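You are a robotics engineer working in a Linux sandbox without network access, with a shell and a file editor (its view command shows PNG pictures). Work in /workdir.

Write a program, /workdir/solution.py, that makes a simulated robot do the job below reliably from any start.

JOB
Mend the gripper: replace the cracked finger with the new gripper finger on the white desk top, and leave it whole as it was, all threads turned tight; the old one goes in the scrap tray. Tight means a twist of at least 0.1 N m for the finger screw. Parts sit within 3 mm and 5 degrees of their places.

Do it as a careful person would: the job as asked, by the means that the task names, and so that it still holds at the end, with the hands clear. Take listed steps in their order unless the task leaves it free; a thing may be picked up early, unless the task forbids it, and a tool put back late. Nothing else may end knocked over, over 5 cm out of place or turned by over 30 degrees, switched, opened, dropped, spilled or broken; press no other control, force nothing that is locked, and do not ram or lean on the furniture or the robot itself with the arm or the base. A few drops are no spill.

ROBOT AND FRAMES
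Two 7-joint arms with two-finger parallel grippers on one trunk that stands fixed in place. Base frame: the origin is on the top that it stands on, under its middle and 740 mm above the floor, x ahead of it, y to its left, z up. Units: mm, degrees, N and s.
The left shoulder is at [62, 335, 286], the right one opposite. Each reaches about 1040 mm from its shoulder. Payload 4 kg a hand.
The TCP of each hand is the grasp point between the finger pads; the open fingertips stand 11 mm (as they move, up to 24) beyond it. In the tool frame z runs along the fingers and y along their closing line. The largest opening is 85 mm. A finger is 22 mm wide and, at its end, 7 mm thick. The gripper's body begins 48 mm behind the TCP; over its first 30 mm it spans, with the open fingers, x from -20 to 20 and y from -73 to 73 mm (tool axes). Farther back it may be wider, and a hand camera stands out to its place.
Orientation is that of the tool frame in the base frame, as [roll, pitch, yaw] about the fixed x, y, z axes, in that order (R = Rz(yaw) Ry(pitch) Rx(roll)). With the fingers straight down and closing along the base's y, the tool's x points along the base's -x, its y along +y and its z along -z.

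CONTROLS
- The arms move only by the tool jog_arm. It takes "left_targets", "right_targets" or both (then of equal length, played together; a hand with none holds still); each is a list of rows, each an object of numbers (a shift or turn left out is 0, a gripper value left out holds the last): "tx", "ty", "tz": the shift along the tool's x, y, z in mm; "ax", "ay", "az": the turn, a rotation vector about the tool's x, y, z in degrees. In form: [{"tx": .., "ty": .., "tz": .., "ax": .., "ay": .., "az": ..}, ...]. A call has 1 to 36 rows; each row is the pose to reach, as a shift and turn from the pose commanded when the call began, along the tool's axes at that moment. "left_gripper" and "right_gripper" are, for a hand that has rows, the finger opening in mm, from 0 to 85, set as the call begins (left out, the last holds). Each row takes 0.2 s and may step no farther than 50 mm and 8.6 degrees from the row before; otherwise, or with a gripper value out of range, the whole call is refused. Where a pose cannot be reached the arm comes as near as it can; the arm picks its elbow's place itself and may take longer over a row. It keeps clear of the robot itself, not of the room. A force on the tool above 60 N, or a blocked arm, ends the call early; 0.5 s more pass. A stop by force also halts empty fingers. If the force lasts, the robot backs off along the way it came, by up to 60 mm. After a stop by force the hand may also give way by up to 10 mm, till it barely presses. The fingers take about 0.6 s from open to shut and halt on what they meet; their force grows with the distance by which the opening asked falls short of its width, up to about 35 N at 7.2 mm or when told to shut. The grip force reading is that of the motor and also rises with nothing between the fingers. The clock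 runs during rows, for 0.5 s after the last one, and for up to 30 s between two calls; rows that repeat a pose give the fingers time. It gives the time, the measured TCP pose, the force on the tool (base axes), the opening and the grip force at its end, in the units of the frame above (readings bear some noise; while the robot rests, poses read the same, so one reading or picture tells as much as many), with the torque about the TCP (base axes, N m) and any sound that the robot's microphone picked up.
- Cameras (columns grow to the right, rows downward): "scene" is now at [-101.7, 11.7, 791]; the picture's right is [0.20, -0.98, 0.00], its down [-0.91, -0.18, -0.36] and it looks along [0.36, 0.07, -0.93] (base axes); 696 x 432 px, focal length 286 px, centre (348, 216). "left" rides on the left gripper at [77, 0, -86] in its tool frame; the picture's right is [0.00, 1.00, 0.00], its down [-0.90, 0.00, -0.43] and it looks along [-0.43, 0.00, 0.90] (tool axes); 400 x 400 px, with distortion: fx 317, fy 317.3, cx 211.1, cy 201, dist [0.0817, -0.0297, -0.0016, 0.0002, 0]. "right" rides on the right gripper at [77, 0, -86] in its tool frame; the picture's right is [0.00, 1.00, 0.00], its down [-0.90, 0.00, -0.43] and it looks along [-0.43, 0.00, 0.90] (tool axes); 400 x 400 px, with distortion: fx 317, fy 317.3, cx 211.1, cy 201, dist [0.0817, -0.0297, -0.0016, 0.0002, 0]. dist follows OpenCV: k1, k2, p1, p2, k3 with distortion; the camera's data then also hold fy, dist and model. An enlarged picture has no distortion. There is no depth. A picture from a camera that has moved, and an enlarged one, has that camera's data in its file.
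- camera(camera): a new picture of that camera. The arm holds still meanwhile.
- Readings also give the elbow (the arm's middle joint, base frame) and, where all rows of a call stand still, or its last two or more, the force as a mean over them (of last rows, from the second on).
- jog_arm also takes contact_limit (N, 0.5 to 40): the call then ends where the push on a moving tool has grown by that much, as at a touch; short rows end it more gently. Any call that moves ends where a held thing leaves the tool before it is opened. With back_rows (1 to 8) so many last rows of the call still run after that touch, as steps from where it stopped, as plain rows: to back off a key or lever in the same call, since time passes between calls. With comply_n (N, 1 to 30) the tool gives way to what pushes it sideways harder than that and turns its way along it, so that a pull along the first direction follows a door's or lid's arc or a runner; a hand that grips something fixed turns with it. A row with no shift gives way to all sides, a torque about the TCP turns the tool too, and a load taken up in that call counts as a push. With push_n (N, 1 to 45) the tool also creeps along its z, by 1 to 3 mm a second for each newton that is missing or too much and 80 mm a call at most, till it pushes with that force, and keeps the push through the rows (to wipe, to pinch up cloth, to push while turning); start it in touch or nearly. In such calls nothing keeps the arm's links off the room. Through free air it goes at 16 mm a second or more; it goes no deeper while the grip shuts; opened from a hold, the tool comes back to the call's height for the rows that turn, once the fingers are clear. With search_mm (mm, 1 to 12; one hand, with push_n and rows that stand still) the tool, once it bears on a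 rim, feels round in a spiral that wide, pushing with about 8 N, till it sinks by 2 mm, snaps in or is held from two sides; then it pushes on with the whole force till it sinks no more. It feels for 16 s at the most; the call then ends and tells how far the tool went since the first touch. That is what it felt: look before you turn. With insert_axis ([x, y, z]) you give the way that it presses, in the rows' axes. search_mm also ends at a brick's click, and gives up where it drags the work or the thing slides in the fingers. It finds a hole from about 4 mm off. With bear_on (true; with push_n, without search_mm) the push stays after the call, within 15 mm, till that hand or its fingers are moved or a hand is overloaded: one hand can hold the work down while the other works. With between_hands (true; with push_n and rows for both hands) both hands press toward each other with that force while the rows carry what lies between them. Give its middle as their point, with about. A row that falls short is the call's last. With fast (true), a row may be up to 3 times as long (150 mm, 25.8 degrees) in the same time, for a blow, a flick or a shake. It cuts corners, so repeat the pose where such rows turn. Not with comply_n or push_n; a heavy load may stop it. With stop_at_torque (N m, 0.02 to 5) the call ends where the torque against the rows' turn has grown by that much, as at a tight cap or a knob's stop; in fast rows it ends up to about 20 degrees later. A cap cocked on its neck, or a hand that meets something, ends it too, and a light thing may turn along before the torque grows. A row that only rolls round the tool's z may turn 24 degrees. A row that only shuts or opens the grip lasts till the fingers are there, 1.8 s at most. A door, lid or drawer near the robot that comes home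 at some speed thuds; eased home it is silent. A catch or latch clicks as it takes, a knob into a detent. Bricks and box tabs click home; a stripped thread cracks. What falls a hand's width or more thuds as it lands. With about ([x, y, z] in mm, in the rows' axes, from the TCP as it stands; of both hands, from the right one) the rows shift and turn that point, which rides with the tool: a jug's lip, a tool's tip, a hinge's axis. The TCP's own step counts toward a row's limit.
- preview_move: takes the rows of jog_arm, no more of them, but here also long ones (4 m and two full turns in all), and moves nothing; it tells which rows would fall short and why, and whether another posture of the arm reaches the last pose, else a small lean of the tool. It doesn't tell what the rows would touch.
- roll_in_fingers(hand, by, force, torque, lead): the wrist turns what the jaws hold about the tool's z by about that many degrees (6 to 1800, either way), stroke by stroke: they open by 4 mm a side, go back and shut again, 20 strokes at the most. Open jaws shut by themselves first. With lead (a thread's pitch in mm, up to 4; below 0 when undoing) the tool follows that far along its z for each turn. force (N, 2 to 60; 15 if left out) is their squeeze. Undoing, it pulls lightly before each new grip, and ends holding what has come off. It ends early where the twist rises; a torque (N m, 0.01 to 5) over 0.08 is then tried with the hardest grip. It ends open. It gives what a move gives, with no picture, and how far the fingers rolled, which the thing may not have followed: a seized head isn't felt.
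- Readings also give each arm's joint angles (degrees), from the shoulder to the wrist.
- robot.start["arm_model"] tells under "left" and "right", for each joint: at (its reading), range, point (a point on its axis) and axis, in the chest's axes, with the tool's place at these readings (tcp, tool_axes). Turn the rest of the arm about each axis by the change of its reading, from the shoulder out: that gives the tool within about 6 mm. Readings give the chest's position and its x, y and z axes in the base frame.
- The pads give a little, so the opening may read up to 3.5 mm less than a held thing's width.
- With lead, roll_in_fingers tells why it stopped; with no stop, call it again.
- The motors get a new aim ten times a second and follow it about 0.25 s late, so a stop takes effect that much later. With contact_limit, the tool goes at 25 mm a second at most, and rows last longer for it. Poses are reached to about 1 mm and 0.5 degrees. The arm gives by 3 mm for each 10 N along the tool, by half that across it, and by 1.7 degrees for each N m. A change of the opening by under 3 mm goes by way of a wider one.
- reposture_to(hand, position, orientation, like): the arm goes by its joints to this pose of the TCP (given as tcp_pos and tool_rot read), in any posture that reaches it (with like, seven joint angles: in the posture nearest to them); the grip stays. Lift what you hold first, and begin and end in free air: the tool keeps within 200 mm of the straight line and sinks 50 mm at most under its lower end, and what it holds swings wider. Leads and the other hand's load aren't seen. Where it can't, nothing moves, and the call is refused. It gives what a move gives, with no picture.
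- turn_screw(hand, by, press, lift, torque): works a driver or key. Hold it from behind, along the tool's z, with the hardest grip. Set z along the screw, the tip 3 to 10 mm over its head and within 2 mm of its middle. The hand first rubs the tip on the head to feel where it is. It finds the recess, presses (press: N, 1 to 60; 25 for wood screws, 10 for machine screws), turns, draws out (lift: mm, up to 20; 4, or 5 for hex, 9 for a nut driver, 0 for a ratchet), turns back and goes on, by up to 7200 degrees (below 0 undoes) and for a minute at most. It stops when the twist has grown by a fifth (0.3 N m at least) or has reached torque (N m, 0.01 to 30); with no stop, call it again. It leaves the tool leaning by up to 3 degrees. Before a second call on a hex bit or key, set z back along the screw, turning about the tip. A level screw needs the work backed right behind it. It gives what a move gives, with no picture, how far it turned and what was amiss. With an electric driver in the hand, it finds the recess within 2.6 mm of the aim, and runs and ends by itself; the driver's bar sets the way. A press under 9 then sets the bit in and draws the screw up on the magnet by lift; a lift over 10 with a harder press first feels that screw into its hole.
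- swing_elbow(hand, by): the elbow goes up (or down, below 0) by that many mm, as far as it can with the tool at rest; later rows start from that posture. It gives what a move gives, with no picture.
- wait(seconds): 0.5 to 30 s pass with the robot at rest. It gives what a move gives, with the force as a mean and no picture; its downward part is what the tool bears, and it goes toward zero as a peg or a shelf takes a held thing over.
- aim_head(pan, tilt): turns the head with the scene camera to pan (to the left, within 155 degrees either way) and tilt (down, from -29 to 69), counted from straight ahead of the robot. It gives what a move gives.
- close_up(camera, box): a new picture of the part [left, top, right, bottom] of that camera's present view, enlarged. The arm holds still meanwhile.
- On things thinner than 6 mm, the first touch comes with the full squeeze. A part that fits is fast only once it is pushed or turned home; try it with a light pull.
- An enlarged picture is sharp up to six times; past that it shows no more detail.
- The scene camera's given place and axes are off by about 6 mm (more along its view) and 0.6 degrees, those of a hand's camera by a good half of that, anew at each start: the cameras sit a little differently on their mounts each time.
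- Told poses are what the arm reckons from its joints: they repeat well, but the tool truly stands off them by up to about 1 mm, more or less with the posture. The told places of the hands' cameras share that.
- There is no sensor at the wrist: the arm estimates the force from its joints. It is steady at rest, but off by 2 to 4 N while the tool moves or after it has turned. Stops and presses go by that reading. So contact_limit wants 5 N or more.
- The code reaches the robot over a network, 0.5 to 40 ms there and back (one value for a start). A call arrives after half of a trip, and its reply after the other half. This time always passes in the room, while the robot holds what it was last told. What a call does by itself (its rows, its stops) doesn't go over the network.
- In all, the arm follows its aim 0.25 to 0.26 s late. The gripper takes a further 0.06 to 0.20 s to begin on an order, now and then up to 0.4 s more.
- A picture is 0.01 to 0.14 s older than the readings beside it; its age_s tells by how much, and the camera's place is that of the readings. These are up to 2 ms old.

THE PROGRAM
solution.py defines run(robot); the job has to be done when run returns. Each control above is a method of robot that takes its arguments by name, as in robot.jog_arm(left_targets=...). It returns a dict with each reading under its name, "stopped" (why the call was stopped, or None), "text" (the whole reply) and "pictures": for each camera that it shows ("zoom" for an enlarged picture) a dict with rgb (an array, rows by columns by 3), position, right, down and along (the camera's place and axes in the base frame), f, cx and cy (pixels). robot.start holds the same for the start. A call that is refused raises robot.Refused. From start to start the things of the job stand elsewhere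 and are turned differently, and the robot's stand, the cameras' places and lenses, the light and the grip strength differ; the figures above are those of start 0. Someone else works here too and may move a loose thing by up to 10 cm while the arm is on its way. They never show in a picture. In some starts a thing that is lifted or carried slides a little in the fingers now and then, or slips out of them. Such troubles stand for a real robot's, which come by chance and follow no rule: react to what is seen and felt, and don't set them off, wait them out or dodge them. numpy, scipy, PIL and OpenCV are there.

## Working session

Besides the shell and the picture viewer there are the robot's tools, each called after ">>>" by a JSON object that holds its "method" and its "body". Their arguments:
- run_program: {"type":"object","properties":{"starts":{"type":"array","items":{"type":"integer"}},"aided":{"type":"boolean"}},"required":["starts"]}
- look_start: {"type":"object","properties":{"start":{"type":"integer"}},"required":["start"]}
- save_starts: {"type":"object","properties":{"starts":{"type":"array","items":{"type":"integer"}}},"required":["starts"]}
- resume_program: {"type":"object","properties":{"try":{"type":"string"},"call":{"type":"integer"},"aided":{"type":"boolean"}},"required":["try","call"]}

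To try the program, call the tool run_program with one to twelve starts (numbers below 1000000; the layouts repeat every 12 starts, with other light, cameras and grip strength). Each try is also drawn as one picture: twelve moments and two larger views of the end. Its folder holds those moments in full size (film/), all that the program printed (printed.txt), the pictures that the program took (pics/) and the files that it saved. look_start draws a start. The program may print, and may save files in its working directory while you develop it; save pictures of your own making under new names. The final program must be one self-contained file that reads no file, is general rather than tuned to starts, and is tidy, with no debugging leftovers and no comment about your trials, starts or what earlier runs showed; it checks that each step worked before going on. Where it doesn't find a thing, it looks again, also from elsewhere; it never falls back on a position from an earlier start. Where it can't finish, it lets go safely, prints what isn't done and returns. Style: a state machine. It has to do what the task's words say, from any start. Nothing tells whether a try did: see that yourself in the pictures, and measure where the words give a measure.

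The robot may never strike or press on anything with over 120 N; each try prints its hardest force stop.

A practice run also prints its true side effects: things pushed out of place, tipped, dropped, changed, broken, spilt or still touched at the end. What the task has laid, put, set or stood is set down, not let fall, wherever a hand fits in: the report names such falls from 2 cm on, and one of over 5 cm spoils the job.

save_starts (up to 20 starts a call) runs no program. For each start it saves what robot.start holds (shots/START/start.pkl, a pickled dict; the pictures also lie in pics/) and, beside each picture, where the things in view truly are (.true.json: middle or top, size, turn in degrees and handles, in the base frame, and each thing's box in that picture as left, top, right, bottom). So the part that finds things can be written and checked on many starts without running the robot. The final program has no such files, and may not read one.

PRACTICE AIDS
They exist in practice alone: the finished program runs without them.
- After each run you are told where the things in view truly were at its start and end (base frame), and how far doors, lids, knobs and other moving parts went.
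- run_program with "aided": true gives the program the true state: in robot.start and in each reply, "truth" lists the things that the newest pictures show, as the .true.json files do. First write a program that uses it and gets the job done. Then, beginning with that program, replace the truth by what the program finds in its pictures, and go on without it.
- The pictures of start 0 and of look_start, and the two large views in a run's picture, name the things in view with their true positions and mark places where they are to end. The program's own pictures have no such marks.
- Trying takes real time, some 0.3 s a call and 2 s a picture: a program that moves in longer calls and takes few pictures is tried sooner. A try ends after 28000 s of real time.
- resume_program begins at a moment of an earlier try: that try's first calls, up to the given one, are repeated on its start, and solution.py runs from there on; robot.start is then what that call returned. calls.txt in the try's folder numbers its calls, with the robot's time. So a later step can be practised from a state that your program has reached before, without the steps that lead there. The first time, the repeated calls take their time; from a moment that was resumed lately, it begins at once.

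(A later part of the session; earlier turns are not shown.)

```bash
cd /workdir; cat src/c_vision.py
```

```text
# ---------------------------------------------------------------- pictures

def camera_pose(picture):
    axes = np.column_stack([picture[name] for name in ("right", "down", "along")])
    return frame(picture["position"], Rotation.from_matrix(axes).as_matrix())


class View:
    """An enlarged picture with its pinhole camera and its white-balanced colours."""

    def __init__(self, picture, correction, white):
        self.told = camera_pose(picture)
        self.pose = self.told @ correction
        self.focal, self.centre = picture["f"], np.array([picture["cx"], picture["cy"]]) - 0.5
        self.rgb = (cv2.GaussianBlur(picture["rgb"].astype(np.float32), (0, 0), 1.0) + 4) / white
        red, green, blue = np.moveaxis(np.log(self.rgb), -1, 0)
        self.redness, self.yellowness = red - green, green - blue
        grey = (np.abs(self.redness) < 0.12) & (np.abs(self.yellowness) < 0.15)
        self.rgb /= np.percentile(self.rgb[grey, 1] if grey.mean() > 0.1 else self.rgb.max(-1), 75)
        self.light = self.rgb.max(-1)

    def mask(self, colour):
        (least_red, most_red), (least_yellow, most_yellow) = COLOURS[colour]
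        return ((self.redness > least_red) & (self.redness < most_red) & (self.light > 0.2)
                & (self.yellowness > least_yellow) & (self.yellowness < most_yellow))

    def pixels(self, points):
        local = (np.asarray(points) - self.pose[:3, 3]) @ self.pose[:3, :3]
        return self.centre + self.focal * local[..., :2] / np.maximum(local[..., 2:], 1.0)

    def ray(self, pixel):
        return self.pose[:3, :3] @ np.r_[(np.asarray(pixel) - self.centre) / self.focal, 1]

    def ground(self, pixel, height):
        """The point at this height that shows at the pixel."""
        ray = self.ray(pixel)
        return self.pose[:3, 3] + ray * (height - self.pose[2, 3]) / min(ray[2], -0.05)

    def pixel_size(self, point):
        return abs((point - self.pose[:3, 3]) @ self.pose[:3, 2]) / self.focal

    def sample(self, image, points):
        """The image's values where these points show."""
        columns, rows = np.moveaxis(self.pixels(points), -1, 0)
        return ndimage.map_coordinates(image.astype(np.float32), (rows, columns), order=1, mode="nearest")

    def blobs(self, colour, height, least, most):
        """(mask, corner, middle) of each patch of this colour whose area in mm2 lies in the range."""
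        mask = cv2.morphologyEx(self.mask(colour).astype(np.uint8), cv2.MORPH_OPEN, np.ones((3, 3)))
        if colour == "tan":
            mask = cv2.morphologyEx(mask, cv2.MORPH_CLOSE, np.ones((5, 5)))
        labels = ndimage.label(ndimage.binary_fill_holes(mask))[0]
        for index, (rows, columns) in enumerate(ndimage.find_objects(labels), 1):
            patch, corner = labels[rows, columns] == index, np.array([columns.start, rows.start])
            middle = self.ground(corner + ndimage.center_of_mass(patch)[::-1], height)
            if least < patch.sum() * self.pixel_size(middle) ** 2 < most:
                yield patch, corner, middle


class Eye:
    """A camera, with the correction of its told place once that is known."""

    def __init__(self, name, link, carrier=np.eye(4)):
        picture = link.robot.start["pictures"][name]
        self.name, self.link = name, link
        self.size = np.array(picture["rgb"].shape[1::-1])
        self.focal, self.centre = picture["f"], np.array([picture["cx"], picture["cy"]])
        self.mount = inverse(carrier) @ camera_pose(picture)
        self.correction = np.eye(4)
        self.whites = []            # the colour of the desk in each wide view so far

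    def view(self, picture):
        return View(picture, self.correction, np.median(self.whites, axis=0))

    def picture(self, low, high):
        box = [int(round(value)) for value in (*low, *high)]
        return self.link.call("close_up", camera=self.name, box=box)["pictures"]["zoom"]

    def wide(self):
        picture = self.picture((0, 0), self.size)
        rgb = picture["rgb"].reshape(-1, 3).astype(np.float32) + 4
        bright = rgb[rgb[:, 1] >= np.percentile(rgb[:, 1], 70)]
        self.whites.append(np.median(bright / bright[:, 1:2], axis=0))
        return self.view(picture)

    def close(self, carrier, point, half):
        """A view of what lies within so many mm of the point."""
        local = apply(inverse(carrier @ self.mount @ self.correction), point)
        radius = np.clip(self.focal * half / max(local[2], 1), self.size.min() / 12, self.size.min() / 2)
        middle = np.clip(self.centre + self.focal * local[:2] / max(local[2], 1), radius, self.size - radius)
        return self.view(self.picture(middle - radius, middle + radius))

    def panorama(self, corners):
        """One sharp view, pieced together from four, of the ground that these corners span."""
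        pixels = np.clip(self.wide().pixels(corners), 0, self.size)
        tile = self.size * min((np.ptp(pixels, axis=0) / self.size).max(), 1) / 2
        middle = np.clip((pixels.min(0) + pixels.max(0)) / 2, tile, self.size - tile)
        tiles = [self.picture(np.maximum(low - 2, 0), np.minimum(low + tile + 2, self.size))
                 for low in middle - tile * np.array([(0, 0), (0, 1), (1, 0), (1, 1)])]
        centre = np.max([(tile["cx"], tile["cy"]) for tile in tiles], 0)
        canvas = np.zeros((*self.size[::-1] * 2, 3), np.uint8)
        for tile in tiles:
            scale = tiles[0]["f"] / tile["f"]
            placing = np.c_[np.eye(2) * scale, centre - scale * np.array([tile["cx"], tile["cy"]])]
            cv2.warpAffine(tile["rgb"], placing, canvas.shape[1::-1], canvas, cv2.INTER_NEAREST, cv2.BORDER_TRANSPARENT)
        return self.view(dict(tiles[0], rgb=canvas, cx=centre[0], cy=centre[1]))


# ---------------------------------------------------------------- the things and how they are found
# A finger's frame lies under the middle of its foot; x points away from its upright.

def prism(profile, width):
    return np.array([(x, y, z) for x, z in profile for y in (-width / 2, width / 2)], float)


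def resting(solids, rotation):
    """The frame of solids that lie so turned on a level, with their middle above the origin."""
    corners = apply(rotation, np.vstack(solids))
    return shift(*-corners[:, :2].mean(0), -corners[:, 2].min()) @ rotation


COLOURS = {"orange": ((0.38, 1.2), (0.28, 2.0)), "tan": ((0.14, 0.42), (0.11, 0.6)),
           "red": ((0.5, 2.5), (-0.3, 0.3)), "green": ((-1.5, -0.18), (0.15, 1.2))}
FINGER = [prism([(-32, 0), (32, 0), (32, 8), (-32, 8)], 24),
          prism([(-29, 8), (-15, 8), (-23, 70), (-29, 70)], 24)]
FINGER_RESTS = [resting(FINGER, rotation) for rotation in
                (turn(), turn(x=90), turn(x=-90), turn(y=-90), turn(y=131.5))]
FOOT = 8.0                      # thickness of a finger's foot
HOLES = np.array([(20, 0, FOOT), (-2, 0, FOOT)], float)     # the outer and the inner one
POCKET_FLOOR = 74.0
OTHER_FINGER = shift(x=-98) @ turn(z=180)
TRAY = [prism([(-68, 0), (68, 0), (70, 28), (-70, 28)], 109)]
TRAY_FLOOR = 4.0
HOLE_WIDTH, HEAD_WIDTH = 7.4, 10.5
HEAD_RIM = 3.0                  # height of the visible rim of a screw's head over its underside
SHANK = 13.0                    # length of a screw under its head
DRIVER_DIP = 3.0                # a lying screwdriver points so far down
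DRIVER_LENGTH, NECK = 204.0, 90.0       # from the screwdriver's rear end to its tip and to its green neck


def match(view, blob, solids, rests, height):
    """(overlap, pose) of the placement of the solids on a level that best explains the blob."""
    patch, corner, middle = blob
    scale = min(1.0, 70 / max(patch.shape))
    margin = int(max(patch.shape) * 0.4) + 4
    seen = cv2.resize(np.pad(patch, margin).astype(np.float32), None, fx=scale, fy=scale, interpolation=cv2.INTER_AREA)
    seen = cv2.GaussianBlur(seen, (0, 0), 1.0)

    def drawn(pose):
        canvas = np.zeros(seen.shape, np.uint8)
        for corners in solids:
            outline = (view.pixels(apply(pose, corners)) - corner + margin + 0.5) * scale - 0.5
            cv2.fillConvexPoly(canvas, cv2.convexHull(np.int32(outline * 16)), 255, cv2.LINE_AA, 4)
        return cv2.GaussianBlur(canvas.astype(np.float32) / 255, (0, 0), 1.0)

    def misfit(place, rest):
        shape = drawn(level((*place[:2], height), place[2]) @ rest)
        return 1 - 2 * (shape * seen).sum() / ((shape ** 2).sum() + (seen ** 2).sum())

    def centred(yaw, rest):
        moments = cv2.moments(drawn(level((*middle[:2], height), yaw) @ rest))
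        pixel = np.array([moments["m10"], moments["m01"]]) / max(moments["m00"], 1e-6)
        shown = view.ground((pixel + 0.5) / scale - 0.5 + corner - margin, middle[2])
        return np.r_[2 * middle[:2] - shown[:2], yaw]

    guesses = sorted(((centred(yaw, rest), rest) for rest in rests for yaw in range(0, 360, 15)),
                     key=lambda guess: misfit(*guess))
    fits = [(minimize(misfit, place, (rest,), "Nelder-Mead", options={
        "initial_simplex": place + np.vstack([np.zeros(3), np.diag([2, 2, 6])]), "xatol": 0.15, "fatol": 1e-4}), rest)
        for place, rest in guesses[:3]]
    fit, rest = min(fits, key=lambda fit: fit[0].fun)
    return 1 - fit.fun, level((*fit.x[:2], height), fit.x[2]) @ rest


def find_fingers(view, colour, height=0.0, rests=FINGER_RESTS):
    return [match(view, blob, FINGER, rests, height) for blob in view.blobs(colour, height + 18, 500, 4500)]


def find_trays(view):
    return [match(view, blob, TRAY, [turn()], 0.0) for blob in view.blobs("red", 15, 9000, 24000)]


def find_mounts(view):
    """Poses of a mounted tan finger that faces an orange one."""
    tan = view.mask("tan")
    found = []
    for overlap, intact in find_fingers(view, "orange", POCKET_FLOOR, FINGER_RESTS[:1]):
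        cracked = intact @ OTHER_FINGER
        foot = [(x, y, FOOT) for x in (-10, 6, 9, 12, 28) for y in (-8, -4, 4, 8)]
        found.append((overlap * min(1.0, 0.5 + view.sample(tan, apply(cracked, foot)).mean()), cracked))
    return found


def find_drivers(view):
    """Frames at the rear end of a screwdriver, x toward its tip: a green neck between a dark grip and a shaft."""
    green = view.mask("green")
    handle = green | (view.light < 0.45)
    yaws = np.arange(0, 360, 1.5)
    axes = np.array([(turn(z=yaw) @ turn(y=DRIVER_DIP))[:3, 0] for yaw in yaws])
    found = []
    for _, _, collar in view.blobs("green", 14, 200, 2000):
        sight = unit(view.pose[:3, 3] - collar)
        sideways = unit(np.cross(axes, sight))

        def mean(image, along, across, which=slice(None)):
            """Means along the axis, for each yaw and each distance from the axis."""
            points = (collar + np.subtract(along, NECK)[:, None, None, None] * axes[which][:, None]
                      + np.array(across)[:, None] * sideways[which][:, None])
            return view.sample(image, points).mean(0)

        behind = np.arange(14, 62, 4)
        fit = mean(handle, behind, np.arange(-15, 16, 2)).mean(1) - mean(handle, behind, (-21, -19, -17, 17, 19, 21)).mean(1)
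        best = [np.argmax(fit)]
        yaw = yaws[best][0] + np.average(wrap(yaws - yaws[best]), weights=np.maximum(fit - 0.9 * fit[best], 0) + 1e-12)
        grip = mean(handle & ~green, np.arange(36, 60, 3), (-5, 0, 5), best).mean()
        cap = min(1.0, mean(green, np.arange(-16, 20, 2), (-8, -4, 4, 8), best).mean() / 0.08)
        cuts = np.array([mean(view.light, [along], np.arange(-10, 10.1, 0.5), best)[0] for along in range(122, 200, 2)])
        streaks = np.abs(cuts - ndimage.median_filter(cuts, (1, 27), mode="nearest"))[:, 10:-10].max(1)
        shaft = min(1.0, (streaks > 0.06).mean() / 0.5)
        lean = axes[best][0] @ sight / sight[2]
        pose = level((*collar[:2], 13), yaw) @ turn(y=DRIVER_DIP) @ shift(x=-NECK + 9 * min(lean, 0))
        if sight[2] > 0.35:
            found.append((grip * (0.8 + 0.2 * cap) * (0.7 + 0.3 * shaft), pose))
    return found


def find_bare(view):
    """Points of the desk with nothing but even, pale ground around them."""
    cell = 4
    grid = np.stack(np.meshgrid(np.arange(-100, 700, cell), np.arange(-500, 500, cell), [0], indexing="ij"), -1)[:, :, 0]
    light, redness, yellowness = (view.sample(image, grid) for image in (view.light, view.redness, view.yellowness))
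    edges = ndimage.morphological_gradient(np.log(light), size=3)
    pixels = view.pixels(grid)
    bare = ((light > 0.5) & (edges < 0.13) & (np.abs(redness) < 0.1) & (np.abs(yellowness) < 0.13)
            & (pixels > 0).all(-1) & (pixels < view.light.shape[::-1]).all(-1))
    room = cell * ndimage.distance_transform_edt(np.pad(bare, 1))[1:-1, 1:-1]
    return grid[::6, ::6][room[::6, ::6] > 48]


def find_circles(view, pose, middles, diameter, leeway):
    """Screw heads or holes on a finger's foot, looked for about these points of the finger's frame.

    Returns their places in the base frame and how clear each is, from 0 to about 1."""
    cell, radius = 0.15, diameter / 2
    span = np.arange(-leeway - radius - 3, leeway + radius + 3.01, cell)
    grid = np.stack([*np.meshgrid(span, span, indexing="ij"), np.zeros((len(span),) * 2)], -1)
    excess = view.rgb[..., 0] - view.rgb[..., 2]
    tops = np.array([view.sample(excess, apply(pose, middle + grid)) for middle in middles])
    tops /= max(np.percentile(tops, 90), 0.1)
    near = np.arange(-int((radius + 2) / cell), int((radius + 2) / cell) + 1) * cell
    outward = np.hypot(*np.meshgrid(near, near)) - radius
    ring = outward * np.exp(-(outward / 0.7) ** 2) / np.maximum(outward + radius, 1)
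    edges = np.array([cv2.filter2D(top, -1, ring / ring[ring > 0].sum()) for top in tops])
    together = ndimage.maximum_filter(edges, (1, 13, 13)).min(0) * (np.abs(grid).max(-1) <= leeway)
    common = grid[np.unravel_index(together.argmax(), together.shape)]
    places, strengths = [], []
    for middle, edge in zip(middles, edges):
        edge = edge * (norm(grid - common) < 2.8)
        weights = np.maximum(edge - 0.93 * edge.max(), 0) + 1e-12
        places.append(middle + np.average(grid.reshape(-1, 3), 0, weights.ravel()))
        strengths.append(edge.max())
    return apply(pose, places), np.array(strengths)


def find_bit(views, size):
    """The pixel where the held screwdriver's black tip ends, from views of it over changing ground.

    size is the width of a pixel at the tip."""
    light = np.max([view.light for view in views], axis=0)
    dark = np.maximum(1 - light / np.median(light), 0)

    def box(width, height, right=0.0, down=0.0):
        mean = ndimage.uniform_filter(dark, (int(height / size), int(width / size)))
        return ndimage.shift(mean, (-down / size, -right / size), order=0, cval=1)

    fit = box(6, 2) - np.max([box(9, 2, down=-5), box(2, 4, right=-5), box(2, 4, right=5)], axis=0)
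    row, column = np.unravel_index(fit.argmax(), fit.shape)
    if fit[row, column] < 0.25:
        return None
    corner = np.array([column - int(4.5 / size), row - int(5 / size)])
    black = dark[corner[1]:row + int(1 / size), corner[0]:column + int(4.5 / size)] > 0.55 * box(6, 2)[row, column]
    columns = np.nonzero(black.sum(0) > 2)[0]
    middle = (columns[0] + columns[-1]) / 2
    if not 5.3 < np.ptp(columns) * size < 7.2:
        return None
    return corner + (middle, black.argmax(0)[columns[np.abs(columns - middle) * size < 2.7]].mean() - 0.5)


def adjust(sightings, guess):
    """The camera's correction and the seat's pose that explain several views of the seat's two screws."""
    def unpack(values):
        return frame(values[:3]) @ turn(*values[3:6]), level((*values[6:8], POCKET_FLOOR), values[8])

    def residuals(values):
        correction, seat = unpack(values)
        heads = apply(seat, HOLES + (0, 0, HEAD_RIM))
        errors = []
        for view, pixels in sightings:
            view.pose = view.told @ correction
            errors.append((view.pixels(heads) - pixels).ravel() * view.pixel_size(heads[0]))
        return np.r_[np.concatenate(errors) / 0.12, values[:6] / (2, 2, 5, 0.35, 0.35, 0.35)]

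    fit = least_squares(residuals, np.r_[np.zeros(6), guess[:2, 3], heading(guess[:3, 0])])
    residuals(fit.x)
    return (*unpack(fit.x), 0.12 * np.abs(fit.fun[:-6]).max())
```

```bash
cd /workdir; cat src/d_bench.py src/e_driver.py
```

```text
# ---------------------------------------------------------------- the bench: where things are

SURE = 0.85                 # the least score at which a thing counts as found
DESK_CORNERS = [(x, y, 0) for x in (-90, 700) for y in (-520, 520)]
SIDE_ROOM = 620.0           # a work place leaves about this much room to each side of the work
SIZES = {"tray": ((0, 0, 14), (70, 55, 14)), "screwdriver": ((102, 0, 0), (102, 16, 16)),
         "new finger": ((0, 0, 35), (32, 12, 35)), "old finger": ((0, 0, 35), (32, 12, 35))}
GRIPPER_BOXES = [((-49, 0, -69), (98, 60, 5)), ((-49, 0, -41), (88, 27, 30)), ((-49, 0, -2), (86, 17, 10)),
                 ((-24, 0, 36), (9, 13, 34)), ((-74, 0, 36), (9, 13, 34))]
Option = namedtuple("Option", "cost hand poses joints detail")


def cheapest(options, purpose):
    best = min(options, key=lambda option: option.cost, default=None)
    if best is None or not np.isfinite(best.cost):
        raise Trouble(f"no arm can reach to {purpose}")
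    return best


def option(hand, poses, penalty=0.0, detail=None, **circumstances):
    cost, joints = hand.plan(poses, **circumstances)
    return Option(cost + penalty, hand, poses, joints, detail)


class Bench:
    """The two hands, the cameras and what is known of the things on the desk."""

    def __init__(self, robot):
        self.link, self.room = Link(robot), Room()
        self.hands = left, right = [Hand(name, self.link, self.room) for name in ("left", "right")]
        left.other, right.other = right, left
        self.head = Eye("scene", self.link)
        self.eyes = {hand: Eye(hand.name, self.link, hand.pose) for hand in self.hands}
        self.places = {}            # thing -> its pose when last seen
        self.bare = []              # points where the desk is free
        self.seats = {}             # calibrated hand -> the cracked finger's seat as that hand reckons it

    def note(self, thing, pose):
        self.places[thing] = pose
        boxes = GRIPPER_BOXES if thing == "seat" else [SIZES[thing]]
        self.room.things[thing] = [(pose @ frame(middle), half) for middle, half in boxes]
        if thing == "seat":
            middle = apply(pose, GRIPPER_BOXES[0][0])[1]
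            self.room.sides = np.array([min(middle - SIDE_ROOM, -SHOULDER_ROOM), max(middle + SIDE_ROOM, SHOULDER_ROOM)])

    def lifted(self, thing):
        """Keeps only the ground that the thing stood on."""
        self.room.things[thing] = [(level((*pose[:2, 3], 0), heading(pose[:3, 0])), (*half[:2], 0))
                                   for pose, half in self.room.things[thing]]

    def view(self, hand, point, half):
        return self.eyes[hand].close(hand.pose, point, half)

    def candidates(self, thing, view):
        """(score, pose) of what looks like the thing, best first."""
        if thing == "seat":
            found = find_mounts(view)
        elif thing == "tray":
            found = find_trays(view)
        elif thing == "screwdriver":
            found = find_drivers(view)
        elif thing == "old finger":
            found = find_fingers(view, "tan", TRAY_FLOOR)
        else:
            intact = apply(self.places["seat"] @ OTHER_FINGER, (-10, 0, 18))
            found = [(score, pose) for score, pose in find_fingers(view, "orange")
                     if norm(view.ground(view.pixels(apply(pose, (-10, 0, 18))), intact[2]) - intact) > 32]
        return sorted(found, key=lambda candidate: -candidate[0])

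    def spot(self, thing, view):
        """Notes the thing's pose if the view shows it clearly."""
        found = self.candidates(thing, view)
        if found and found[0][0] > SURE:
            self.note(thing, found[0][1])
            return True
        return False

    def overlook(self, point):
        """Brings a hand's camera high over the point; returns its view, or None where no arm gets there."""
        options = [option(hand, [pose], hand.busy + distance(hand.pose, pose) / 300 + aside / 200)
                   for hand in self.hands for azimuth in range(0, 360, 45) for aside in (0, 120, 240)
                   for pose in [level((*point[:2], 480 if hand.held else 360), azimuth) @ downward((aside, 0, 0), 0)]]
        try:
            best = cheapest(options, "look")
            best.hand.go(best.poses[0], best.joints)
        except Slip:
            raise
        except Trouble:
            return None
        return self.eyes[best.hand].wide()

    def panorama(self):
        view = self.head.panorama(DESK_CORNERS)
        self.bare = find_bare(view)
        return view

    def free_spots(self, point):
        """Some free points of the desk, near the work and near this point."""
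        normals, offsets = self.room.free_ground()
        spots = []
        for spot in sorted(self.bare, key=lambda spot: norm(spot - point) + 3 * max((normals @ spot[:2] - offsets).max(), 0)):
            if len(spots) < 8 and gap_to_boxes(spot, self.room.boxes()) > 42 and all(norm(spot - other) > 45 for other in spots):
                spots.append(spot)
        return spots

    def search(self, thing, panorama=None):
        """Looks for the thing with the head's camera, then with the hands' from ever farther afield."""
        if panorama is None:
            for hand in self.hands:
                hand.park(hand.other.body())
            panorama = self.panorama()
        if self.spot(thing, panorama):
            return
        if any(self.spot(thing, self.eyes[hand].wide()) for hand in self.hands):
            return
        middle = self.places.get(thing, self.places.get("seat", shift(250)))[:2, 3]
        grid = sorted(itertools.product((100, 320, 540), (-440, -220, 0, 220, 440)), key=lambda at: norm(at - middle))
        doubtful = [pose[:2, 3] for score, pose in self.candidates(thing, panorama)[:2] if score > 0.5]
        for point in sorted(doubtful + [middle], key=lambda at: norm(at - middle)) + grid:
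            view = self.overlook(point)
            if view and self.spot(thing, view):
                return
        raise Trouble(f"the {thing} is nowhere to be seen")

    def approach(self, thing, options_for, opening=None, carrying=False):
        """Brings a hand over the thing, looking again until it lies where the plan has it.

        options_for gives the ways to deal with the thing at a pose; each begins with a pose to look from."""
        for _ in range(6):
            planned = self.places[thing]
            best = cheapest(options_for(planned), f"the {thing}")
            if best.hand.held and not carrying:
                return best
            best.hand.go(best.poses[0], best.joints)
            if opening is not None:
                best.hand.release(opening)
            if not self.spot(thing, self.eyes[best.hand].wide()):
                self.search(thing)
            elif distance(planned, self.places[thing]) < 30 or thing == "tray" and norm((planned - self.places[thing])[:3, 3]) < 25:
                return best
        raise Trouble(f"the {thing} does not stay where it was seen")

    def calibrate(self, hand):
        """Finds the errors of the hand's camera by looking at the cracked finger's screws from all round."""
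        seat = self.places["seat"]
        heads = HOLES + (0, 0, HEAD_RIM)
        stops = []
        for azimuth, heights in ((-100, (100, 130)), (-50, (176, 140)), (0, (100, 130)), (50, (176, 140)), (100, (100, 130))):
            options = [option(hand, [seat @ downward((9, 0, height), azimuth + aside)], rank + abs(aside) / 15, opening=85)
                       for rank, height in enumerate(heights) for aside in (0, -15, 15)]
            best = min(options, key=lambda each: each.cost)
            if best.cost < 5:
                stops.append(best)
        if len(stops) < 4:
            return
        if norm(stops[0].joints - hand.joints) > norm(stops[-1].joints - hand.joints):
            stops.reverse()
        hand.go(raised(stops[0].poses[0], 40), np.vstack([hand.plan([raised(stops[0].poses[0], 40)] + stops[0].poses)[1]]
                                                         + [stop.joints for stop in stops]))
        found = find_fingers(self.view(hand, apply(seat, (0, 0, 20)), 75), "tan", POCKET_FLOOR, FINGER_RESTS[:1])
        score, seen = max(found, key=lambda each: each[0], default=(0, None))
        if score < 0.8 or distance(seen, seat) > 40:
            raise Trouble("the cracked finger is not where it seemed to be")
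        over = seen @ inverse(seat)
        sightings = []
        for stop in stops:
            hand.travel(over @ stop.poses[0], stop.joints[0])
            view = self.view(hand, apply(seen, heads.mean(0)), 30)
            places, clearness = find_circles(view, seen, heads, HEAD_WIDTH, 14)
            if clearness.min() > 0.3:
                sightings.append((view, view.pixels(places)))
        if len(sightings) < 3:
            raise Trouble("the cracked finger's screws cannot be made out")
        seen = adjust(sightings, seen)[1]
        sightings = [(view, view.pixels(find_circles(view, seen, heads, HEAD_WIDTH, 2)[0])) for view, _ in sightings]
        correction, seen, misfit = adjust(sightings, seen)
        if misfit > 0.7:
            raise Trouble(f"the views of the {hand.name} camera do not agree")
        self.eyes[hand].correction, self.seats[hand] = correction, seen
        self.note("seat", seen)

# ---------------------------------------------------------------- the screwdriver
# Its frame lies at its rear end, x toward the tip. One hand picks it up by the neck and passes it
# to the other, which holds it from behind.

DRIVER_BALLS = np.vstack([balls_along((14, 0, 0), (96, 0, 0), 5, 17), balls_along((120, 0, 0), (200, 0, 0), 5, 5)])
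NECK_OPEN, REAR_OPEN = 46.0, 56.0   # openings with which the hands come to it
TIP_AT_PALM = (0.0, 0.0, 156.0)     # the tip in the tool frame when the rear end touches the palm
BLACK_END = 0.8                     # seen from the hand, the tip seems to end so much too early
STROKE = 49.0                       # half of a stroke: a quarter turn and the bit's play
PRESS = 2.6                         # the bit is aimed so far below where it rests
SEATED, LOOSE = 0.8, 5.3            # the tip's height over the foot in a seated and in a loose screw
NUDGES = np.array([(0, 0)] + [turn(z=angle)[:2, 0] * reach for reach in (1.6, 3) for angle in range(0, 360, 60)])
TWIST = 0.35                        # N m at which tightening stops


def neck_grasps():
    """(penalty, tool pose in the screwdriver's frame) for a hand that comes from above."""
    for azimuth, pitch, roll in itertools.product((0, 180), (0, -12, 12, -24, 24, -34, 34), (0, -14, 14, -28, 28)):
        grasp = shift(x=NECK) @ turn(x=roll) @ turn(y=pitch - DRIVER_DIP) @ downward((0, 0, 15 + abs(roll) / 7), azimuth)
        yield (pitch / 20) ** 2 + (roll / 12) ** 2 + azimuth / 180, grasp


class Screwdriver:
    """Fetching, using and putting back the screwdriver."""

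    def __init__(self, bench):
        self.bench = bench
        self.home = None            # where it was picked up and has to lie in the end
        self.astray = False         # whether it has left its home
        self.neck_grasp = None      # how it is held by the neck, if it is
        self.tip = np.array(TIP_AT_PALM)
        self.sight = None           # the camera's line to the black tip, in the tool frame
        self.azimuth = None         # the middle of the strokes
        self.place = None           # where the axis of the screw being turned meets the foot
        self.entry = np.zeros(2)    # how far from there the recess takes the tip as a stroke begins
        self.heights = [SEATED, SEATED]     # of the tip over the foot, in each screw

    @property
    def hand(self):
        return next((hand for hand in self.bench.hands if hand.held == "screwdriver"), None)

    @property
    def bit(self):
        """The frame at the tip, z along the shaft, in the tool frame."""
        return frame(self.tip) @ turn(*np.degrees(np.cross((0, 0, 1), unit(self.tip))))

    @property
    def rear_grasp(self):
        return shift(x=DRIVER_LENGTH) @ turn(y=90) @ inverse(self.bit)

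    def upright(self, point, azimuth):
        """The tool pose that holds the screwdriver plumb with its tip at the point."""
        return downward(point, azimuth) @ inverse(self.bit)

    # from the desk to the working hand and back

    def work_options(self, hand):
        seat = self.bench.seats[hand]
        outward = heading(seat[:3, 0])
        load = moved_balls(inverse(self.rear_grasp), DRIVER_BALLS)
        for aside in range(-140, 141, 20):
            azimuth = outward + aside
            poses = [self.upright(apply(seat, (9, 0, 90)), outward + np.clip(aside, -100, 100))]
            poses += [self.upright(apply(seat, hole + (0, 0, rise)), azimuth + swing)
                      for hole, rise in zip(HOLES, (30, 0)) for swing in (-STROKE, STROKE)]
            yield option(hand, poses, abs(aside) / 200, azimuth, opening=34, load=load, near=["seat"])

    def desk_options(self, hand, pose):
        for penalty, grasp in neck_grasps():
            at = pose @ grasp
            poses = [at @ shift(z=-150), at @ shift(z=-60), at, raised(at, 90)]
            yield option(hand, poses, penalty, grasp, opening=NECK_OPEN, load=NOTHING, near=["screwdriver"])

    def meeting(self, picker, grasp):
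        """Where the two hands can both hold it, as low and as near to the middle of the work as may be."""
        worker, room = picker.other, self.bench.room
        normals, offsets = room.free_ground()
        spots = [((np.maximum((normals @ (x, y) - offsets).max() + 40, 0) / 45) ** 2 + abs(y) / 150 + z / 70, (x, y, z))
                 for x in range(200, 500, 50) for y in (-80, 0, 80) for z in (260, 320, 380, 440)]
        toward = heading(picker.arm.shoulder - worker.arm.shoulder)
        load, best = moved_balls(inverse(grasp), DRIVER_BALLS), (np.inf,)
        for remoteness, spot in sorted(spots):
            if remoteness + 1.5 > best[0]:
                break
            for aside, dip, roll in itertools.product((-30, 0, 30), (25, 40, 55), (-25, 0, 25)):
                pose = level(spot, toward + aside) @ turn(y=dip) @ turn(x=roll) @ shift(x=-60)
                neck = option(picker, [pose @ grasp @ shift(z=-70), pose @ grasp], remoteness, opening=NECK_OPEN, load=load)
                for quarter in range(4 if neck.cost < best[0] else 0):
                    at = pose @ turn(x=90 * quarter) @ self.rear_grasp
                    rear = option(worker, [at @ shift(z=-90), at], opening=REAR_OPEN, load=NOTHING)
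                    if neck.cost + rear.cost < best[0]:
                        others = picker.body(neck.joints, NECK_OPEN, NOTHING)
                        if worker.clearance(rear.joints, worker.tool_balls(REAR_OPEN, NOTHING), others).min() > 3:
                            best = (neck.cost + rear.cost, neck, rear)
        if not np.isfinite(best[0]):
            raise Trouble("the hands cannot meet to pass the screwdriver")
        return best[1:]

    def pick_up(self, pickers):
        """Lifts it by the neck with one of the (penalty, hand)."""
        bench = self.bench
        best = bench.approach("screwdriver", lambda pose: (
            each._replace(cost=each.cost + penalty) for penalty, hand in pickers
            for each in self.desk_options(hand, pose)), NECK_OPEN)
        hand, grasp, seen = best.hand, best.detail, bench.places["screwdriver"]
        hand.move(seen @ grasp @ shift(z=-75))
        if bench.spot("screwdriver", bench.eyes[hand].wide()) and distance(seen, bench.places["screwdriver"]) > 15:
            raise Trouble("the screwdriver has been moved")
        at = bench.places["screwdriver"] @ grasp
        hand.move(at @ shift(z=-35))
        if hand.press(at) > 8:
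            raise Trouble("something is in the way of the screwdriver's neck")
        self.take_neck(hand, grasp)
        if not self.astray:
            self.home = bench.places["screwdriver"]
        self.astray = True
        bench.lifted("screwdriver")
        hand.move(raised(hand.aim, 90), step=20)

    def take_neck(self, hand, grasp):
        hand.take("screwdriver", (20, 34), moved_balls(inverse(grasp), DRIVER_BALLS))
        self.neck_grasp = grasp

    def pass_on(self):
        """From the hand at its neck to the other one, which takes it from behind."""
        picker, worker = self.hand, self.hand.other
        self.tip = np.array(TIP_AT_PALM)
        neck, rear = self.meeting(picker, self.neck_grasp)
        picker.go(neck.poses[1], neck.joints[1:])
        worker.release(REAR_OPEN)
        worker.travel(rear.poses[0], rear.joints[0])
        worker.move(rear.poses[1] @ shift(z=-60))
        if worker.press(rear.poses[1] @ shift(z=-10), 9) > 4:
            worker.move(rear.poses[0])
            raise Trouble("the screwdriver's handle does not enter the jaws")
        worker.touch(rear.poses[1] @ shift(z=12), 6, 1.5)
        worker.take("screwdriver", (26, 38), moved_balls(inverse(self.rear_grasp), DRIVER_BALLS))
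        self.neck_grasp = None
        picker.release(NECK_OPEN)
        picker.move(neck.poses[0])

    def pass_back(self):
        worker, picker = self.hand, self.hand.other
        grasp = cheapest(self.desk_options(picker, self.home), "the screwdriver's place").detail
        neck, rear = self.meeting(picker, grasp)
        worker.go(rear.poses[1], rear.joints[1:])
        picker.release(NECK_OPEN)
        picker.travel(neck.poses[0], neck.joints[0])
        picker.move(neck.poses[1] @ shift(z=-40))
        if picker.press(neck.poses[1], 9) > 5:
            picker.move(neck.poses[0])
            raise Trouble("the screwdriver's neck does not enter the jaws")
        self.take_neck(picker, grasp)
        worker.release(REAR_OPEN)
        worker.move(rear.poses[0])

    def lay_down(self):
        hand, at = self.hand, self.home @ self.neck_grasp
        best = cheapest([option(hand, [raised(at, 90), at], load=NOTHING, near=["screwdriver"])], "the screwdriver's place")
        hand.go(best.poses[0], best.joints)
        hand.move(raised(at, 15), step=25)
        hand.press(raised(at, -3), 9)
        hand.release(NECK_OPEN)
        self.astray, self.neck_grasp = False, None
        self.bench.note("screwdriver", self.home)
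        hand.move(at @ shift(z=-110))

    # at the screws

    def set_length(self, length):
        origin, ray = self.sight
        black = origin + ray * (length - BLACK_END - origin[2]) / ray[2]
        self.tip = black + BLACK_END * unit(black)

    def sight_tip(self, hover):
        """Looks at the tip over bare desk until two views agree."""
        hand, views, last = self.hand, [], None
        offsets = sorted(itertools.product(range(-180, 181, 45), repeat=2), key=norm)
        for spot in (shift(*offset) @ hover.poses[0] for offset in offsets):
            tip, camera = apply(spot, [self.tip, self.bench.eyes[hand].mount[:3, 3]])
            behind = np.linspace(tip, tip + (tip - camera) * tip[2] / (camera - tip)[2], 20)
            if gap_to_boxes(behind, self.bench.room.boxes()).min() < 12 or hand.plan([hand.aim, spot])[0] > hover.cost + 4:
                continue
            hand.move(spot)
            views.append(self.bench.view(hand, apply(hand.pose, self.tip), 28))
            pixel = find_bit(views, views[-1].pixel_size(tip))
            if pixel is not None and last is not None and norm(pixel - last) < 2:
                return apply(inverse(hand.pose), views[-1].pose[:3, 3]), views[-1].ray(pixel) @ hand.pose[:3, :3]
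            if len(views) == 6:
                break
            last = pixel
        raise Trouble("the screwdriver's tip cannot be made out")

    def measure(self):
        """Finds the tip in the hand, by sight and by a touch on the finger's foot."""
        hand = self.hand
        best = cheapest(self.work_options(hand), "the screws")
        self.azimuth, self.entry = best.detail, np.zeros(2)
        hand.go(best.poses[0], best.joints)
        self.sight = self.sight_tip(best)
        self.set_length(self.tip[2])
        foot = apply(self.bench.seats[hand], (9, 7, FOOT))
        hand.move(self.upright(foot + (0, 0, 82), self.azimuth))
        hand.move(self.upright(foot + (0, 0, 14), self.azimuth))
        touched = hand.feel(self.upright(foot - (0, 0, 12), self.azimuth))
        length = self.tip[2] + apply(hand.pose, self.tip)[2] - foot[2]
        self.draw_out()
        if not touched or abs(length - TIP_AT_PALM[2]) > 14:
            raise Trouble("the screwdriver's tip did not meet the foot")
        self.set_length(length)

    def aim_at(self, index):
        """Finds a screw's place by looking at it with the tip right above it."""
        hand = self.hand
        seat = self.bench.seats[hand]
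        outward = heading(seat[:3, 0])
        rim = np.array([0, 0, HEAD_RIM + self.heights[index] - SEATED])
        head = HOLES[index] + rim
        hand.move(raised(hand.aim, max(seat[2, 3] + 40 - apply(hand.aim, self.tip)[2], 0)))
        hand.move(self.upright(apply(seat, head + (0, 0, 32)), outward + np.clip(wrap(self.azimuth - outward), -100, 100)))
        places, clearness = find_circles(self.bench.view(hand, apply(seat, head), 20), seat, [head], HEAD_WIDTH, 3)
        if clearness[0] < 0.25:
            raise Trouble("a screw's head is not where it should be")
        self.place = places[0] - rim

    def over_screw(self, rise, swing):
        return self.upright(self.place + (0, 0, rise), self.azimuth + swing)

    def tip_offset(self, pose):
        return apply(pose, self.tip) - self.place

    def straighten_arm(self):
        """Brings the elbow back where the strokes have let it wander toward something."""
        hand, pose = self.hand, raised(self.hand.aim, 30)
        postures = hand.plan([pose], near=["seat"])[1]
        now, planned = (hand.elbow_room(joints) for joints in (hand.joints, postures[0]))
        if now < min(60, planned - 15):
            hand.move(pose)
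            hand.reposture(pose, postures[0])

    def set_in(self, height, swing):
        """Lifts the bit, turns it back to this angle and sets it into the recess, feeling round if it misses."""
        hand = self.hand
        now = wrap(heading(hand.aim[:3, 0]) - self.azimuth)
        poses = hand.line(self.over_screw(height + 5, now), 12)
        poses += [shift(*self.entry) @ self.over_screw(height + 5.5, angle)
                  for angle in np.linspace(now, swing, int(abs(now - swing) / 8.3) + 2)]
        for nudge in NUDGES:
            stopped = hand.play(poses)
            aside = shift(*self.entry + nudge - 0.8 * (self.tip_offset(hand.pose) - self.tip_offset(hand.aim))[:2])
            if stopped or hand.play([aside @ self.over_screw(height + rise, swing) for rise in (1, -PRESS)]):
                raise Trouble("the screwdriver met something on its way into the screw")
            reached = self.tip_offset(hand.pose)
            if reached[2] < height - 1.5:
                break
            if reached[2] < height + 2.1:
                self.entry += 0.7 * (reached[:2] - self.entry)
                return
            poses = [raised(hand.aim, PRESS + 5.5), poses[-1]]
        raise Trouble("the screwdriver does not find the recess")

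    def stroke(self, index, way, **options):
        """A quarter turn of a screw (way 1 undoes, -1 tightens); tells whether the turn was stopped."""
        hand, height = self.hand, self.heights[index]
        self.straighten_arm()
        self.set_in(height, -way * STROKE)
        turning = [self.over_screw(height - PRESS, way * angle) for angle in np.linspace(-STROKE, STROKE, 13)[1:]]
        stopped = hand.play(turning, **options)
        reached = self.tip_offset(hand.pose)[2]
        if abs(reached - height) > 1.8:
            raise Trouble("the screwdriver has left the recess")
        self.heights[index] = np.clip(reached, SEATED - 0.6, LOOSE + 0.6)
        return stopped is not None

    def draw_out(self):
        self.hand.move(raised(self.hand.pose, 30))

    def undo(self, index):
        """Turns a screw out until it rises no more."""
        self.aim_at(index)
        history = []
        while len(history) < 6 or np.mean(history[-3:]) - np.mean(history[-6:-3]) > 0.25 or history[-1] < LOOSE - 1:
            if len(history) > 10 and history[-1] - history[-10] < 0.5:
                raise Trouble("the screw does not come up")
            self.stroke(index, 1)
            history.append(self.heights[index])
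        self.draw_out()

    def run_in(self, index, until):
        """Turns a screw in until the tip is down to that height, or until it is tight; tells whether it is."""
        self.aim_at(index)
        history, stops = [], 0
        while stops < 2 and self.heights[index] > until:
            if len(history) > 10 and history[-10] - history[-1] < 0.5:
                raise Trouble("the screw does not go in")
            stops += self.stroke(index, -1, stop_at_torque=TWIST) and self.heights[index] < SEATED + 0.8
            history.append(self.heights[index])
        self.draw_out()
        return stops == 2
```

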